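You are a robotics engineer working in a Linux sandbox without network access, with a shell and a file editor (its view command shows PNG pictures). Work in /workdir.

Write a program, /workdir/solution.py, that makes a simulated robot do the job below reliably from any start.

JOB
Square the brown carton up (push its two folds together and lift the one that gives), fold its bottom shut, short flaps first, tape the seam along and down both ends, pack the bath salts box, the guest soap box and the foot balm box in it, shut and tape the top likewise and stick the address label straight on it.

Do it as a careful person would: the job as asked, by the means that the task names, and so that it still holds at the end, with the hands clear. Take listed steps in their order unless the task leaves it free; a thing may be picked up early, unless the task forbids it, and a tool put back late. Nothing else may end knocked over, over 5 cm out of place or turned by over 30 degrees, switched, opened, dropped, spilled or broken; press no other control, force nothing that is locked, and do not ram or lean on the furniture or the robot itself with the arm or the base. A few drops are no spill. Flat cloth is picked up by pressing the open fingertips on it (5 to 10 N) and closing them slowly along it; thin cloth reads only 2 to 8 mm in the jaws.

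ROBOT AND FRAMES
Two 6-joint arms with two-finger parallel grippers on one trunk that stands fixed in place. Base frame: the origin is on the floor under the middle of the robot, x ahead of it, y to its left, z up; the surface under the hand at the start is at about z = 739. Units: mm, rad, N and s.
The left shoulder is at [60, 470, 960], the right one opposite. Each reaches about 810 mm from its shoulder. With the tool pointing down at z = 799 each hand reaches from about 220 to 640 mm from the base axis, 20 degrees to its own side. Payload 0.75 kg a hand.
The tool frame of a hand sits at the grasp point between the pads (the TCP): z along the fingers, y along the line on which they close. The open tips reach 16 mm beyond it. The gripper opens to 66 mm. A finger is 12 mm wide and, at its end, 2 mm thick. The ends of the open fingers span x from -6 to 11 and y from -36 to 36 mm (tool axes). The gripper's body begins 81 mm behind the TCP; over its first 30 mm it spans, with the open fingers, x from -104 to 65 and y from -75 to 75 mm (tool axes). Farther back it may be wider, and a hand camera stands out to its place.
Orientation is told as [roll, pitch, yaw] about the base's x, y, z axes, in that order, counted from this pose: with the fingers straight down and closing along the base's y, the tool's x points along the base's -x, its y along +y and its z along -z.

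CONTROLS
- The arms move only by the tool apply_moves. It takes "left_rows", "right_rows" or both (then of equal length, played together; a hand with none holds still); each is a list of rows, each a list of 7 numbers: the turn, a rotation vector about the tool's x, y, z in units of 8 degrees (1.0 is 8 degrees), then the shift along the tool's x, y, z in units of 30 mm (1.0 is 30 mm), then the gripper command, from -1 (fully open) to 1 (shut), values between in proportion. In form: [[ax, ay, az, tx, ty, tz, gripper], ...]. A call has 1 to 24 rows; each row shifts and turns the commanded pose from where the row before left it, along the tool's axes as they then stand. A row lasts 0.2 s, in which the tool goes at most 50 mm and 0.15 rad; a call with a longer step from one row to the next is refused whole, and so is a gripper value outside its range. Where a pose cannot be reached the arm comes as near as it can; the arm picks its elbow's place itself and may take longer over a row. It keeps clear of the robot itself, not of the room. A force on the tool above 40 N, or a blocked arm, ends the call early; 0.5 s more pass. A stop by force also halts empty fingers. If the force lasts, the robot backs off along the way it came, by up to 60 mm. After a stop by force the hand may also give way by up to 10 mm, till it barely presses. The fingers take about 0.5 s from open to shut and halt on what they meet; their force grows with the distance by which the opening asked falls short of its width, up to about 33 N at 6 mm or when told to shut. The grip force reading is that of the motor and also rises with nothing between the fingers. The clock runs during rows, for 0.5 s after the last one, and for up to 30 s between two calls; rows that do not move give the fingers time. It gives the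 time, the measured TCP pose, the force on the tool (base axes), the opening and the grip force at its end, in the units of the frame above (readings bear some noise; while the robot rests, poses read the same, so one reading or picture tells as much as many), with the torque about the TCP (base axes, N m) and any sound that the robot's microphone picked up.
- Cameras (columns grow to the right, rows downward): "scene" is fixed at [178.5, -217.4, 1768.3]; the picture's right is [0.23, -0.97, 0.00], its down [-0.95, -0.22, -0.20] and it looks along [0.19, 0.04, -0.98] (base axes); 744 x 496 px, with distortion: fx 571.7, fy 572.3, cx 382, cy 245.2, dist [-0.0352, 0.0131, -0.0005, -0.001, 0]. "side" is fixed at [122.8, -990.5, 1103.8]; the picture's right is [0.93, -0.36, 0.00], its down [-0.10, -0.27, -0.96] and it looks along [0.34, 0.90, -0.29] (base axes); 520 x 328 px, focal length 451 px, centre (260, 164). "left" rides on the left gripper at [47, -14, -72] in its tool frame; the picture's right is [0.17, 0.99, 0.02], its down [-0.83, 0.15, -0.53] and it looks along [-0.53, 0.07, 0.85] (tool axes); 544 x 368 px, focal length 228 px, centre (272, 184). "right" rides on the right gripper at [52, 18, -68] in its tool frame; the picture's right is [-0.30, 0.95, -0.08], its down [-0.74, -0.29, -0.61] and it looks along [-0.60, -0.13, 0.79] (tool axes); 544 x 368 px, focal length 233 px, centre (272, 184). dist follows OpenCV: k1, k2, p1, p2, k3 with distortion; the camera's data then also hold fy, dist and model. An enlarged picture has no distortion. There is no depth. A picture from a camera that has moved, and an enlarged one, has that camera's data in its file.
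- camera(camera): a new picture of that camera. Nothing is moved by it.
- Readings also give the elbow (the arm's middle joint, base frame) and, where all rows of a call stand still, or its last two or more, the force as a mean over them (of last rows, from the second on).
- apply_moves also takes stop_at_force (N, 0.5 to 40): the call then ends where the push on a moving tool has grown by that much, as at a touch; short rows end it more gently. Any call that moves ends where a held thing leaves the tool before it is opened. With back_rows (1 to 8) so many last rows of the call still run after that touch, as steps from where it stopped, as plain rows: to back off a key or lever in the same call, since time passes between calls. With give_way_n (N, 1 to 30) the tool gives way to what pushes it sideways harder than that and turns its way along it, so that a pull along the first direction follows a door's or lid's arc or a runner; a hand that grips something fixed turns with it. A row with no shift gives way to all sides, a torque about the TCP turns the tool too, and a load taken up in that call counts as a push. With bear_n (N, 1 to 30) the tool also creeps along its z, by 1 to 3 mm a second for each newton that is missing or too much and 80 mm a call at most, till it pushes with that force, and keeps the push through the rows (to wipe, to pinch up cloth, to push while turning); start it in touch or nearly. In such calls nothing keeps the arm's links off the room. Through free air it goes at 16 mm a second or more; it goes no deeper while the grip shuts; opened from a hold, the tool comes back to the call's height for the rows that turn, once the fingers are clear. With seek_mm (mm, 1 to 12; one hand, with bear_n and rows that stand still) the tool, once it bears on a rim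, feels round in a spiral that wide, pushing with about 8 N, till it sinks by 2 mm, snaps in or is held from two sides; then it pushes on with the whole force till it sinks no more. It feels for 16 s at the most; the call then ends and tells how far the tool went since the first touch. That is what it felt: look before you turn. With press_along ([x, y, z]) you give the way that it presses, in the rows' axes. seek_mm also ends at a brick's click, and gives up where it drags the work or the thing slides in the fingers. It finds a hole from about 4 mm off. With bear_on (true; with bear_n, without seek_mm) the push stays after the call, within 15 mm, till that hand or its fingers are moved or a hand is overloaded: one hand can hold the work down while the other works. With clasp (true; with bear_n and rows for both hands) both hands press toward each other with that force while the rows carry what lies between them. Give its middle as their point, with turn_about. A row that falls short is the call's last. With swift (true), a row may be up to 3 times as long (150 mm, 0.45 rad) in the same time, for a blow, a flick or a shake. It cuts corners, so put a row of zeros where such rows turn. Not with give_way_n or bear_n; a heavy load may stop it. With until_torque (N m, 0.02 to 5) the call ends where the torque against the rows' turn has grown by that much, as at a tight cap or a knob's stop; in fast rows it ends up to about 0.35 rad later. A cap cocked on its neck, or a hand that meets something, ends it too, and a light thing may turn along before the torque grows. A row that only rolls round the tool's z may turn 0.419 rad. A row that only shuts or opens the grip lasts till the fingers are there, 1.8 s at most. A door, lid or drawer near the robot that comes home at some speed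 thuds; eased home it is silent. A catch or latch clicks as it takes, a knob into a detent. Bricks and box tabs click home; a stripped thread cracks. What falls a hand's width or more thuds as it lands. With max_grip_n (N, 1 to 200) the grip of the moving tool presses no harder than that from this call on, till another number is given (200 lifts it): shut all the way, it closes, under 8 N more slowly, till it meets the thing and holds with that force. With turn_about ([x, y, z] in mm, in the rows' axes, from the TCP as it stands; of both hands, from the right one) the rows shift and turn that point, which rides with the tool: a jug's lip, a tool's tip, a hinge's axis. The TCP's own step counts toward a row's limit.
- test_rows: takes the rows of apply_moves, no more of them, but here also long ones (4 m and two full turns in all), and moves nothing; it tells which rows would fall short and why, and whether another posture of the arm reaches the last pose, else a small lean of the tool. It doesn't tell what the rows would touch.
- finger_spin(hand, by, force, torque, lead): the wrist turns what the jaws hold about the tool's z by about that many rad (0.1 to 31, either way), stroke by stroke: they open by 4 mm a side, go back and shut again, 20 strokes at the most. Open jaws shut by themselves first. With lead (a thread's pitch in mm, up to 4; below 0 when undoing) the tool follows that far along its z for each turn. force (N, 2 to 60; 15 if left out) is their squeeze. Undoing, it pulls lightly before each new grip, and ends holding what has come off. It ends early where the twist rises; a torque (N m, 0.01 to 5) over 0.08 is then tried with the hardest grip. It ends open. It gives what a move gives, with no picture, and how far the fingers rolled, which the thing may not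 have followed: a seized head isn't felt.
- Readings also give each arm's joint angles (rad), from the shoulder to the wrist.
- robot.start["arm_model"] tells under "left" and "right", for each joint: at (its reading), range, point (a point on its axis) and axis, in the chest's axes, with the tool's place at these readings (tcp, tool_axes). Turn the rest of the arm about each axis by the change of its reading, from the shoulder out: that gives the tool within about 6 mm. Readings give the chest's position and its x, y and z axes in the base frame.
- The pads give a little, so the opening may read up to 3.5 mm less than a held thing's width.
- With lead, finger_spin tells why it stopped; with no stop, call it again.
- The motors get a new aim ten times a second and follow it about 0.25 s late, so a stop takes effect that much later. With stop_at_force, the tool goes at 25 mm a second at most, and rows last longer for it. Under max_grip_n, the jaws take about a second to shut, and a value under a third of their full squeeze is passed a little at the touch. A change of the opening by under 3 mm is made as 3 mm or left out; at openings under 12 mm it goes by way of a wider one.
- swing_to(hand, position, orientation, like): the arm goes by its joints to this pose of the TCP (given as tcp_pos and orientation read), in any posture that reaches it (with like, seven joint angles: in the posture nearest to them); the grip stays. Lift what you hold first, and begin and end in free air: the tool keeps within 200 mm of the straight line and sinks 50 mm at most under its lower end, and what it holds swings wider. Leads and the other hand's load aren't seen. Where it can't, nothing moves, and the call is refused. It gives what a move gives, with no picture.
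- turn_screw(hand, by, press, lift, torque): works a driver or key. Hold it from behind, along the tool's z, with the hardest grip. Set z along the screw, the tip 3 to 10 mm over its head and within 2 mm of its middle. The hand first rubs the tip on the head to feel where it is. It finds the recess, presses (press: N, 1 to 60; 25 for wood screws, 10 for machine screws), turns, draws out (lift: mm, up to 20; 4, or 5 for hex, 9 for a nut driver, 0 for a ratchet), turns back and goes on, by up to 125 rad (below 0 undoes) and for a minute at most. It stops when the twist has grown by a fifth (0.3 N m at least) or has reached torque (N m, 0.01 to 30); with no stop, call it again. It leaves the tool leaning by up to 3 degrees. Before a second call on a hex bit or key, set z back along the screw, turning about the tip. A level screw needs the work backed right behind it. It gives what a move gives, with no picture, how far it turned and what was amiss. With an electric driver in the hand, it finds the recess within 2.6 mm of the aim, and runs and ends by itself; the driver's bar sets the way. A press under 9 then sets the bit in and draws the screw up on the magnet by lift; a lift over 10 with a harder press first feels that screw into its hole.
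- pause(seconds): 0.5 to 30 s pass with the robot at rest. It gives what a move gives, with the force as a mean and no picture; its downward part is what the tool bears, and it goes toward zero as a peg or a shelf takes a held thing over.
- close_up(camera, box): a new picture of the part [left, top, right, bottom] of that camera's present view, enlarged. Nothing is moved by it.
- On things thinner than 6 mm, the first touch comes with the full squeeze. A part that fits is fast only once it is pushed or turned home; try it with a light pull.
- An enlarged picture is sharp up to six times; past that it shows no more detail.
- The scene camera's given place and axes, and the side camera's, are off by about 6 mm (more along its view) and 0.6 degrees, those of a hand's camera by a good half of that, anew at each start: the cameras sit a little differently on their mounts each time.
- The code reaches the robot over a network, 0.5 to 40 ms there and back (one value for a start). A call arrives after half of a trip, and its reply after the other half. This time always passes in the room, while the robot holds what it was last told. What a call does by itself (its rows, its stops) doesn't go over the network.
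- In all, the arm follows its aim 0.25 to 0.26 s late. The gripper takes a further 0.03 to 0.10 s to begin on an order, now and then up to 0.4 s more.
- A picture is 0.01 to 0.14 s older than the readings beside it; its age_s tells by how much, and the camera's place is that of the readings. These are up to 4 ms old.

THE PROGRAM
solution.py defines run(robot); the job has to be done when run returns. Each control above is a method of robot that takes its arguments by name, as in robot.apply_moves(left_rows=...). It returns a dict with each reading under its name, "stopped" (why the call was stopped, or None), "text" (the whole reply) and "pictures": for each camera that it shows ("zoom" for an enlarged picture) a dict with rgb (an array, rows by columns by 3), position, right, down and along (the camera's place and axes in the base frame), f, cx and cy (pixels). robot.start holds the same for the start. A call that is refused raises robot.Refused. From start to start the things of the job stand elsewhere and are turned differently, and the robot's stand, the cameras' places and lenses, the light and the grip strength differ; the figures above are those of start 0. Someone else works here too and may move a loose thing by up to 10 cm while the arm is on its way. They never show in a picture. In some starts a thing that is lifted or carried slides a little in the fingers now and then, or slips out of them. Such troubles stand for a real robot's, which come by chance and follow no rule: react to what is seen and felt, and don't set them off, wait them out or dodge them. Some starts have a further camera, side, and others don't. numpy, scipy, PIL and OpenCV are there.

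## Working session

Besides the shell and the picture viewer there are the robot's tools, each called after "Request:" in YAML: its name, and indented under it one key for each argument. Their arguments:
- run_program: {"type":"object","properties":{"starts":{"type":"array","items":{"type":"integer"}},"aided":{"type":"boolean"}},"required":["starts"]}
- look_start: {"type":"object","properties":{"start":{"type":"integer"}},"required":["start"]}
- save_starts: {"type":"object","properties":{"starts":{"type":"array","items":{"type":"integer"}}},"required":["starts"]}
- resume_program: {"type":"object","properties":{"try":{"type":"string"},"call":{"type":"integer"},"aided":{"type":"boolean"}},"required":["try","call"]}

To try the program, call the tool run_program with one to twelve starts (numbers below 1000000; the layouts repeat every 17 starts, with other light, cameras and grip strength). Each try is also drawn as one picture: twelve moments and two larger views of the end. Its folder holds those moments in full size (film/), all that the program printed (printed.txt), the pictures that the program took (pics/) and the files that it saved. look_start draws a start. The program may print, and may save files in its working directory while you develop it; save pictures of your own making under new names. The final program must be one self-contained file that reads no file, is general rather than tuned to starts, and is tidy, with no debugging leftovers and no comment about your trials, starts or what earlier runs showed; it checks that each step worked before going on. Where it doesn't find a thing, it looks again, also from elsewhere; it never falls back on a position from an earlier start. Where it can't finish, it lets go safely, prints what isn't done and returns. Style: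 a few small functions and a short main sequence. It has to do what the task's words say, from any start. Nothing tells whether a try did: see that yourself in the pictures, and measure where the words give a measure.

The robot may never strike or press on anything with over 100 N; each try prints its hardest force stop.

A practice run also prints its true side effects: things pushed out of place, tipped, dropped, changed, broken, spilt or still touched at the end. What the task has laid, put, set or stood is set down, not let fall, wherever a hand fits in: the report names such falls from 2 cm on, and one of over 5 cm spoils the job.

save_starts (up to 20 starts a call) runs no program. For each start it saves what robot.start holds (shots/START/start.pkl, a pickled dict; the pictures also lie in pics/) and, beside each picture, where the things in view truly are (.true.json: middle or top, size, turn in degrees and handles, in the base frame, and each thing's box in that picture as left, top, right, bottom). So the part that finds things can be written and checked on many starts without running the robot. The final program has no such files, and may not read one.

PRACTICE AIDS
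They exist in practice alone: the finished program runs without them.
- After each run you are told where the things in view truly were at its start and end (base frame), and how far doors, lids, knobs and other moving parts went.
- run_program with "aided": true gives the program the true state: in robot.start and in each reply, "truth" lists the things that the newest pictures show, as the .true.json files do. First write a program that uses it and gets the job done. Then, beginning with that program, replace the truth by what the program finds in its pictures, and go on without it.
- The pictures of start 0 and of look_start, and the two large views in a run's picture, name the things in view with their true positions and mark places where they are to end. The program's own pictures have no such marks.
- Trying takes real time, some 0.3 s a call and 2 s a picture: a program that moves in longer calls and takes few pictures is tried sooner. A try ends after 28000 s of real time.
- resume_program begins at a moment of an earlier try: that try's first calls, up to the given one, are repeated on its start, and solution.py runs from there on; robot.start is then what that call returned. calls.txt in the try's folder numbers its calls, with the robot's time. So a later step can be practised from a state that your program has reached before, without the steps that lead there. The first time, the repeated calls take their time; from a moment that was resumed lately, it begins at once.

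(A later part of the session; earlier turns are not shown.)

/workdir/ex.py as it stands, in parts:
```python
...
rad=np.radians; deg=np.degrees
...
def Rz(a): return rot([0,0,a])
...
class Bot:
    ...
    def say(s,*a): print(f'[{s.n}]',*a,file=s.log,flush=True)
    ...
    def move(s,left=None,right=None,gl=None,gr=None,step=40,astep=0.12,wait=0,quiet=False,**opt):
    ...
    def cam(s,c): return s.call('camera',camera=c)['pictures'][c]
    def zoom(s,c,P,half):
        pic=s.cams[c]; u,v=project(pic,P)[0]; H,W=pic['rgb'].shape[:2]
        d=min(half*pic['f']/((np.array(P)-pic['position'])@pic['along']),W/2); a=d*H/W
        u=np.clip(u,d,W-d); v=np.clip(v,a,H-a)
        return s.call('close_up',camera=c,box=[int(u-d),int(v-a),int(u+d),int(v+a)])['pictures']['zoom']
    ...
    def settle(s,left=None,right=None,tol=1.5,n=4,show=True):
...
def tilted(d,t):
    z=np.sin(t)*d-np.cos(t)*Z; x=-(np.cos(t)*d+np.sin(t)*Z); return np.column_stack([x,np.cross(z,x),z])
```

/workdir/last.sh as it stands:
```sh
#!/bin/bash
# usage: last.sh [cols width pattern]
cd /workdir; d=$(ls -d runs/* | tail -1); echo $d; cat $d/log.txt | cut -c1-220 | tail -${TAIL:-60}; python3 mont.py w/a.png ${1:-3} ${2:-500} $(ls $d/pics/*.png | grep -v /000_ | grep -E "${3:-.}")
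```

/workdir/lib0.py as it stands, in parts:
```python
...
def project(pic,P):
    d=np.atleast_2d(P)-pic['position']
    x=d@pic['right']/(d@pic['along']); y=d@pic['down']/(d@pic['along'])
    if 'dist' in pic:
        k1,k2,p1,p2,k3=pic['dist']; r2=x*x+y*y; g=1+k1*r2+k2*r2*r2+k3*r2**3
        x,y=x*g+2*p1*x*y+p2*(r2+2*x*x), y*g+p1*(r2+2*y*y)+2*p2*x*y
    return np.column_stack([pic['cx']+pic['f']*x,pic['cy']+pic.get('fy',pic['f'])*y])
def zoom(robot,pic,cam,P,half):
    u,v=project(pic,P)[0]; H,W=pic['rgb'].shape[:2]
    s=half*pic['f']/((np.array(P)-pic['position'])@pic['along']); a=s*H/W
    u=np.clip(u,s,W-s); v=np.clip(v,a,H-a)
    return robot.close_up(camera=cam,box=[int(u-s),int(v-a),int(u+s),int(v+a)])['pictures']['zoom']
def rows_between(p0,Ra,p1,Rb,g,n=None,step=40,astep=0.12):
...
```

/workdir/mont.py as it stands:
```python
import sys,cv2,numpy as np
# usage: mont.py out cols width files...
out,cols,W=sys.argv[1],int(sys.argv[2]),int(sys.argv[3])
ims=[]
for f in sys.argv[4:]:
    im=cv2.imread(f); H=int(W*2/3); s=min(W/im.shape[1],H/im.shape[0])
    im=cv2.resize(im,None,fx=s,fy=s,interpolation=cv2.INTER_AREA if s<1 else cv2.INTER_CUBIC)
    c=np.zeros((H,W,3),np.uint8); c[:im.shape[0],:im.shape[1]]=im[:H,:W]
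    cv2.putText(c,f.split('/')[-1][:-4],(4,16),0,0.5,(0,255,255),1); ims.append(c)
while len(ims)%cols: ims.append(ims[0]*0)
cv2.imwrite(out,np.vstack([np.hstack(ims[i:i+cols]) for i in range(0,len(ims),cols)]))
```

View /workdir/start0/pics/000_scene.png

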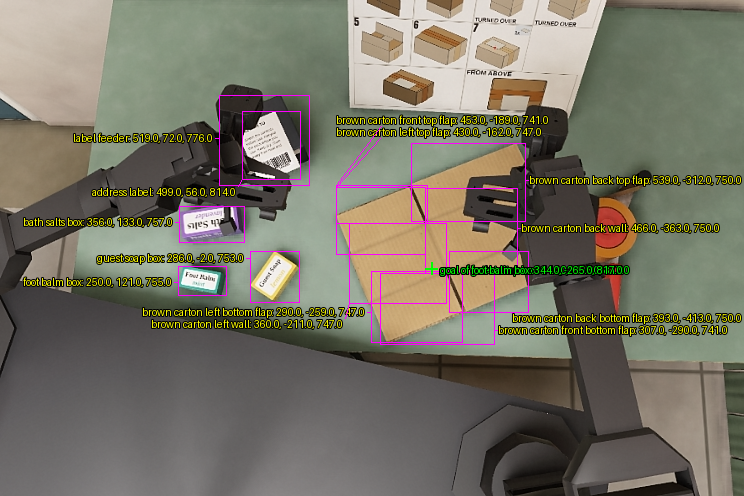

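```bash
cd /workdir; python3 -c "
import json
t=json.load(open('shots/8/pics/000_scene.true.json')) if __import__('os').path.exists('shots/8/pics/000_scene.true.json') else None
import glob
print(glob.glob('shots/8/pics/*'))
for x in (t if isinstance(t,list) else t.get('things',t)): print(x)
"; ls w pics; cat runs/011_start8/log.txt | cut -c1-200 | tail -30; ls runs/011_start8
```

```text
['shots/8/pics/000_scene.png', 'shots/8/pics/000_left.json', 'shots/8/pics/000_left.png', 'shots/8/pics/000_side.true.json', 'shots/8/pics/000_scene.json', 'shots/8/pics/000_scene.true.json', 'shots/8/pics/000_right.true.json', 'shots/8/pics/000_right.png', 'shots/8/pics/000_left.true.json', 'shots/8/pics/000_side.json', 'shots/8/pics/000_right.json', 'shots/8/pics/000_side.png']
{'name': 'brown carton', 'centre': [495.0, -66.0, 741.0], 'size': [220.0, 101.0, 4.0], 'yaw': -76.0, 'tilt': 0, 'foot_top_z': [739.0, 743.0], 'box': [317, 210, 405, 278]}
{'name': 'bath salts box', 'centre': [458.0, 141.0, 758.0], 'size': [105.0, 50.0, 38.0], 'yaw': -160.0, 'tilt': 0, 'foot_top_z': [739.0, 777.0], 'box': [268, 278, 337, 333]}
{'name': 'brown carton inside', 'top': [451.0, -77.0, 818.0], 'size': [208.0, 138.0], 'yaw': -76.0}
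{'name': 'guest soap box', 'centre': [328.0, 153.0, 754.0], 'size': [76.0, 50.0, 29.0], 'yaw': -63.0, 'tilt': 0, 'foot_top_z': [739.0, 768.0], 'box': [331, 335, 373, 390]}
{'name': 'foot balm box', 'centre': [361.0, 325.0, 756.0], 'size': [72.0, 38.0, 34.0], 'yaw': 5.0, 'tilt': 0, 'foot_top_z': [739.0, 774.0], 'box': [236, 403, 289, 453]}
{'name': 'address label', 'centre': [503.0, 329.0, 814.0], 'size': [76.0, 114.0, 0.0], 'yaw': -91.0, 'tilt': 0, 'foot_top_z': [814.0, 815.0], 'box': [228, 363, 235, 374]}
{'name': 'brown carton front bottom flap', 'centre': [408.0, -88.0, 741.0], 'handles': [[371.0, -60.0, 741.0]], 'moves': 'turns', 'axis': [-0.24, 0.97, 0.0], 'pivot': [446.0, -78.0, 741.0], 'now': 0.0, 'shut_open': [90.0, 0.0], 'box': [367, 201, 457, 297]}
{'name': 'brown carton left bottom flap', 'centre': [404.0, -53.0, 747.0], 'handles': [[381.0, -83.0, 748.0]], 'moves': 'turns', 'axis': [0.24, -0.97, 0.03], 'pivot': [441.0, -43.0, 747.0], 'now': 0.0, 'shut_open': [90.0, 0.0], 'box': [364, 210, 439, 295]}
{'name': 'brown carton back bottom flap', 'centre': [445.0, -233.0, 750.0], 'handles': [[425.0, -275.0, 750.0]], 'moves': 'turns', 'axis': [0.24, -0.97, 0.0], 'pivot': [482.0, -224.0, 750.0], 'now': 0.0, 'shut_open': [90.0, 0.0], 'box': [406, 135, 491, 227]}
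{'name': 'brown carton left wall', 'centre': [486.0, -32.0, 747.0], 'moves': 'turns', 'axis': [-0.97, -0.24, 0.0], 'pivot': [504.0, -105.0, 748.0], 'now': 2.0, 'shut_open': [90.0, 0.0], 'box': [318, 187, 403, 277]}
{'name': 'label feeder', 'centre': [529.0, 328.0, 777.0], 'size': [120.0, 118.0, 75.0], 'yaw': -91.0, 'tilt': 0, 'foot_top_z': [739.0, 814.0], 'box': [130, 320, 241, 363]}
{'name': 'brown carton back wall', 'centre': [531.0, -212.0, 750.0], 'moves': 'turns', 'axis': [-0.97, -0.24, 0.0], 'pivot': [558.0, -318.0, 748.0], 'now': 178.0, 'shut_open': [90.0, 0.0], 'box': [357, 103, 444, 210]}
{'name': 'brown carton right bottom flap', 'centre': [457.0, -266.0, 744.0], 'handles': [[422.0, -250.0, 743.0]], 'moves': 'turns', 'axis': [-0.24, 0.97, -0.03], 'pivot': [494.0, -257.0, 744.0], 'now': -0.0, 'shut_open': [90.0, 0.0]}
{'name': 'brown carton right wall', 'centre': [540.0, -246.0, 744.0], 'moves': 'turns', 'axis': [-0.97, -0.24, 0.0], 'pivot': [521.0, -173.0, 743.0], 'now': 2.0, 'shut_open': [90.0, 0.0]}
{'name': 'brown carton left top flap', 'centre': [569.0, -11.0, 747.0], 'handles': [[597.0, -4.0, 747.0]], 'moves': 'turns', 'axis': [-0.24, 0.97, -0.03], 'pivot': [531.0, -21.0, 747.0], 'now': 0.0, 'shut_open': [90.0, 0.0], 'box': [284, 171, 358, 251]}
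{'name': 'brown carton front top flap', 'centre': [581.0, -45.0, 741.0], 'handles': [[610.0, -37.0, 741.0]], 'moves': 'turns', 'axis': [0.24, -0.97, 0.0], 'pivot': [544.0, -54.0, 741.0], 'now': 0.0, 'shut_open': [90.0, 0.0], 'box': [282, 168, 358, 251]}
pics:

w:
a.png
sc0.png
sc1.png
sc2.png
[3] 140 -136.99619458455737 0.026416091726673585 [-6.5, 10.2, 11.6]
[5] 132 -128.77443798709774 0.026416091726673585 [-7.1, 12.2, 12.1]
[7] 129 -125.45176195697486 -0.2735839082733946 [-6.1, 11.9, 11.0]
[9] 126 -121.2552981444281 2.6264160917266963 [-4.9, 7.9, 11.7]
[10] l p [368.3 -78.5 755.3] e [ 7.6 -4.  20.2] [-0.7 -1.8 -0.3] F [-5.8, 11.3, 18.4] M [0.3, 0.04, 0.14] w 0.0 20.2
[10] r p [ 565.2 -339.   778.1] e [1.5 2.7 3.6] [ 0.7 -0.1  0.1] F [0.7, -0.8, 2.7] M [-0.06, 0.14, 0.06] w 65.9 0.1
[14] r p [ 564.  -328.2  755.2] e [  9.9 -25.3  -2.3] [ 0.2  0.5 -3.5] F [7.9, -5.2, 3.4] M [0.05, 0.04, -0.22] w 65.6 0.2
[14] bbf=0 btf=0 bw=178 fbf=-0 lbf=0 ltf=0 lw=2 rbf=-0 rw=2 | front [[499.0, -71.0, 741.0], -75.0, 0]
[15] r p [ 563.4 -327.8  760.9] e [ 10.  -27.4  -9.3] [ 0.   0.6 -3.9] F [12.1, -4.1, -4.5] M [-0.02, -0.17, -0.31] w 65.9 0.1
[15] bbf=0 btf=0 bw=176 fbf=-0 lbf=0 ltf=0 lw=4 rbf=-0 rw=4 | front [[499.0, -71.0, 741.0], -75.0, 0]
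[16] r p [ 562.9 -326.8  773.1] e [  9.9 -28.   -9.7] [-0.1  0.5 -3.9] F [11.7, -4.3, -3.3] M [-0.02, -0.2, -0.27] w 65.9 0.1
[16] bbf=0 btf=0 bw=171 fbf=0 lbf=0 ltf=0 lw=9 rbf=-0 rw=9 | front [[499.0, -71.0, 741.0], -75.0, 0]
[17] r p [ 561.9 -324.9  785.8] e [  9.5 -28.8  -9.4] [-0.2  0.6 -3.9] F [11.8, -5.4, -4.8] M [-0.04, -0.19, -0.28] w 65.9 0.0
[17] bbf=0 btf=0 bw=167 fbf=0 lbf=0 ltf=0 lw=13 rbf=-0 rw=13 | front [[499.0, -71.0, 741.0], -75.0, 0]
[18] r p [ 559.6 -323.5  795.7] e [  8.2 -31.1 -11.7] [-0.3  1.1 -4.1] F [4.7, -5.7, -4.0] M [-0.02, -0.23, -0.33] w 65.9 0.1
[18] bbf=0 btf=0 bw=164 fbf=1 lbf=0 ltf=0 lw=16 rbf=-0 rw=16 | front [[499.0, -71.0, 744.0], -75.0, 2]
[19] r p [ 557.9 -313.8  819.5] e [  9.1 -31.8 -11. ] [-0.4  1.2 -4. ] F [3.0, -7.3, -2.5] M [0.01, -0.18, -0.24] w 65.9 0.1
[19] bbf=0 btf=0 bw=153 fbf=1 lbf=0 ltf=0 lw=27 rbf=0 rw=27 | front [[499.0, -71.0, 742.0], -75.0, 1]
[20] l p [368.8 -78.8 755.3] e [ 8.1 -4.3 20.2] [-0.9 -1.8 -0.2] F [-4.5, 9.8, 18.6] M [0.23, -0.02, 0.1] w 0.0 20.7
calls.txt
film
film.png
hist.pkl
log.txt
pics
printed.txt
solution.py
```

```bash
cd /workdir; cat > lay.py <<'E'
import numpy as np, cv2, pickle, json, glob
from lib0 import *
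def truth(s):
    T={}
    for f in glob.glob(f'shots/{s}/pics/*.true.json'):
        t=json.load(open(f)); t=t if isinstance(t,list) else t['things']
        for x in t: T[x['name']]=x
    return T
if __name__=='__main__':
  ims=[]
  for s in range(17):
    st=pickle.load(open(f'shots/{s}/start.pkl','rb')); pic=st['pictures']['scene']; T=truth(s); z=T['brown carton']['foot_top_z'][0]
    S=3.2; xs=np.arange(900,80,-S); ys=np.arange(560,-760,-S)
    G=np.stack([*np.meshgrid(xs,ys,indexing='ij'),np.full((len(xs),len(ys)),z)],-1)
    uv=project(pic,G.reshape(-1,3)).reshape(len(xs),len(ys),2).astype(np.float32)
    im=cv2.remap(pic['rgb'],uv[...,0],uv[...,1],cv2.INTER_LINEAR)
    px=lambda p:(int((560-p[1])/S),int((900-p[0])/S))
    for n,t in T.items():
        if 'size' in t and 'centre' in t:
            a=np.radians(t['yaw']); ex=np.array([np.cos(a),np.sin(a)]); ey=np.array([-ex[1],ex[0]]); c=np.array(t['centre'][:2]); L,W=t['size'][:2]
            if n=='brown carton': c=c+75*ex; L,W=370,254
            cv2.polylines(im,[np.array([px(c+i*L/2*ex+j*W/2*ey) for i,j in((1,1),(1,-1),(-1,-1),(-1,1))])],True,(255,255,0),1)
    for y in(470,-470): cv2.circle(im,px((60,y)),int(590/S),(255,0,255),1)
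    cv2.drawMarker(im,px((400,0)),(255,0,0),0,8)
    cv2.putText(im,str(s),(4,16),0,0.6,(255,255,255),2); ims.append(im)
  ims+= [ims[0]*0]*3
  cv2.imwrite('w/lay.png',np.vstack([np.hstack(ims[i*4:i*4+4]) for i in range(5)])[...,::-1])
E
python3 lay.py
```

```text
Traceback (most recent call last):
  File "/workdir/lay.py", line 12, in <module>
    st=pickle.load(open(f'shots/{s}/start.pkl','rb')); pic=st['pictures']['scene']; T=truth(s); z=T['brown carton']['foot_top_z'][0]
                                                                                                  ~^^^^^^^^^^^^^^^^
KeyError: 'brown carton'
```

View /workdir/w/lay.png

```text
The path /workdir/w/lay.png does not exist. Please provide a valid path.
```

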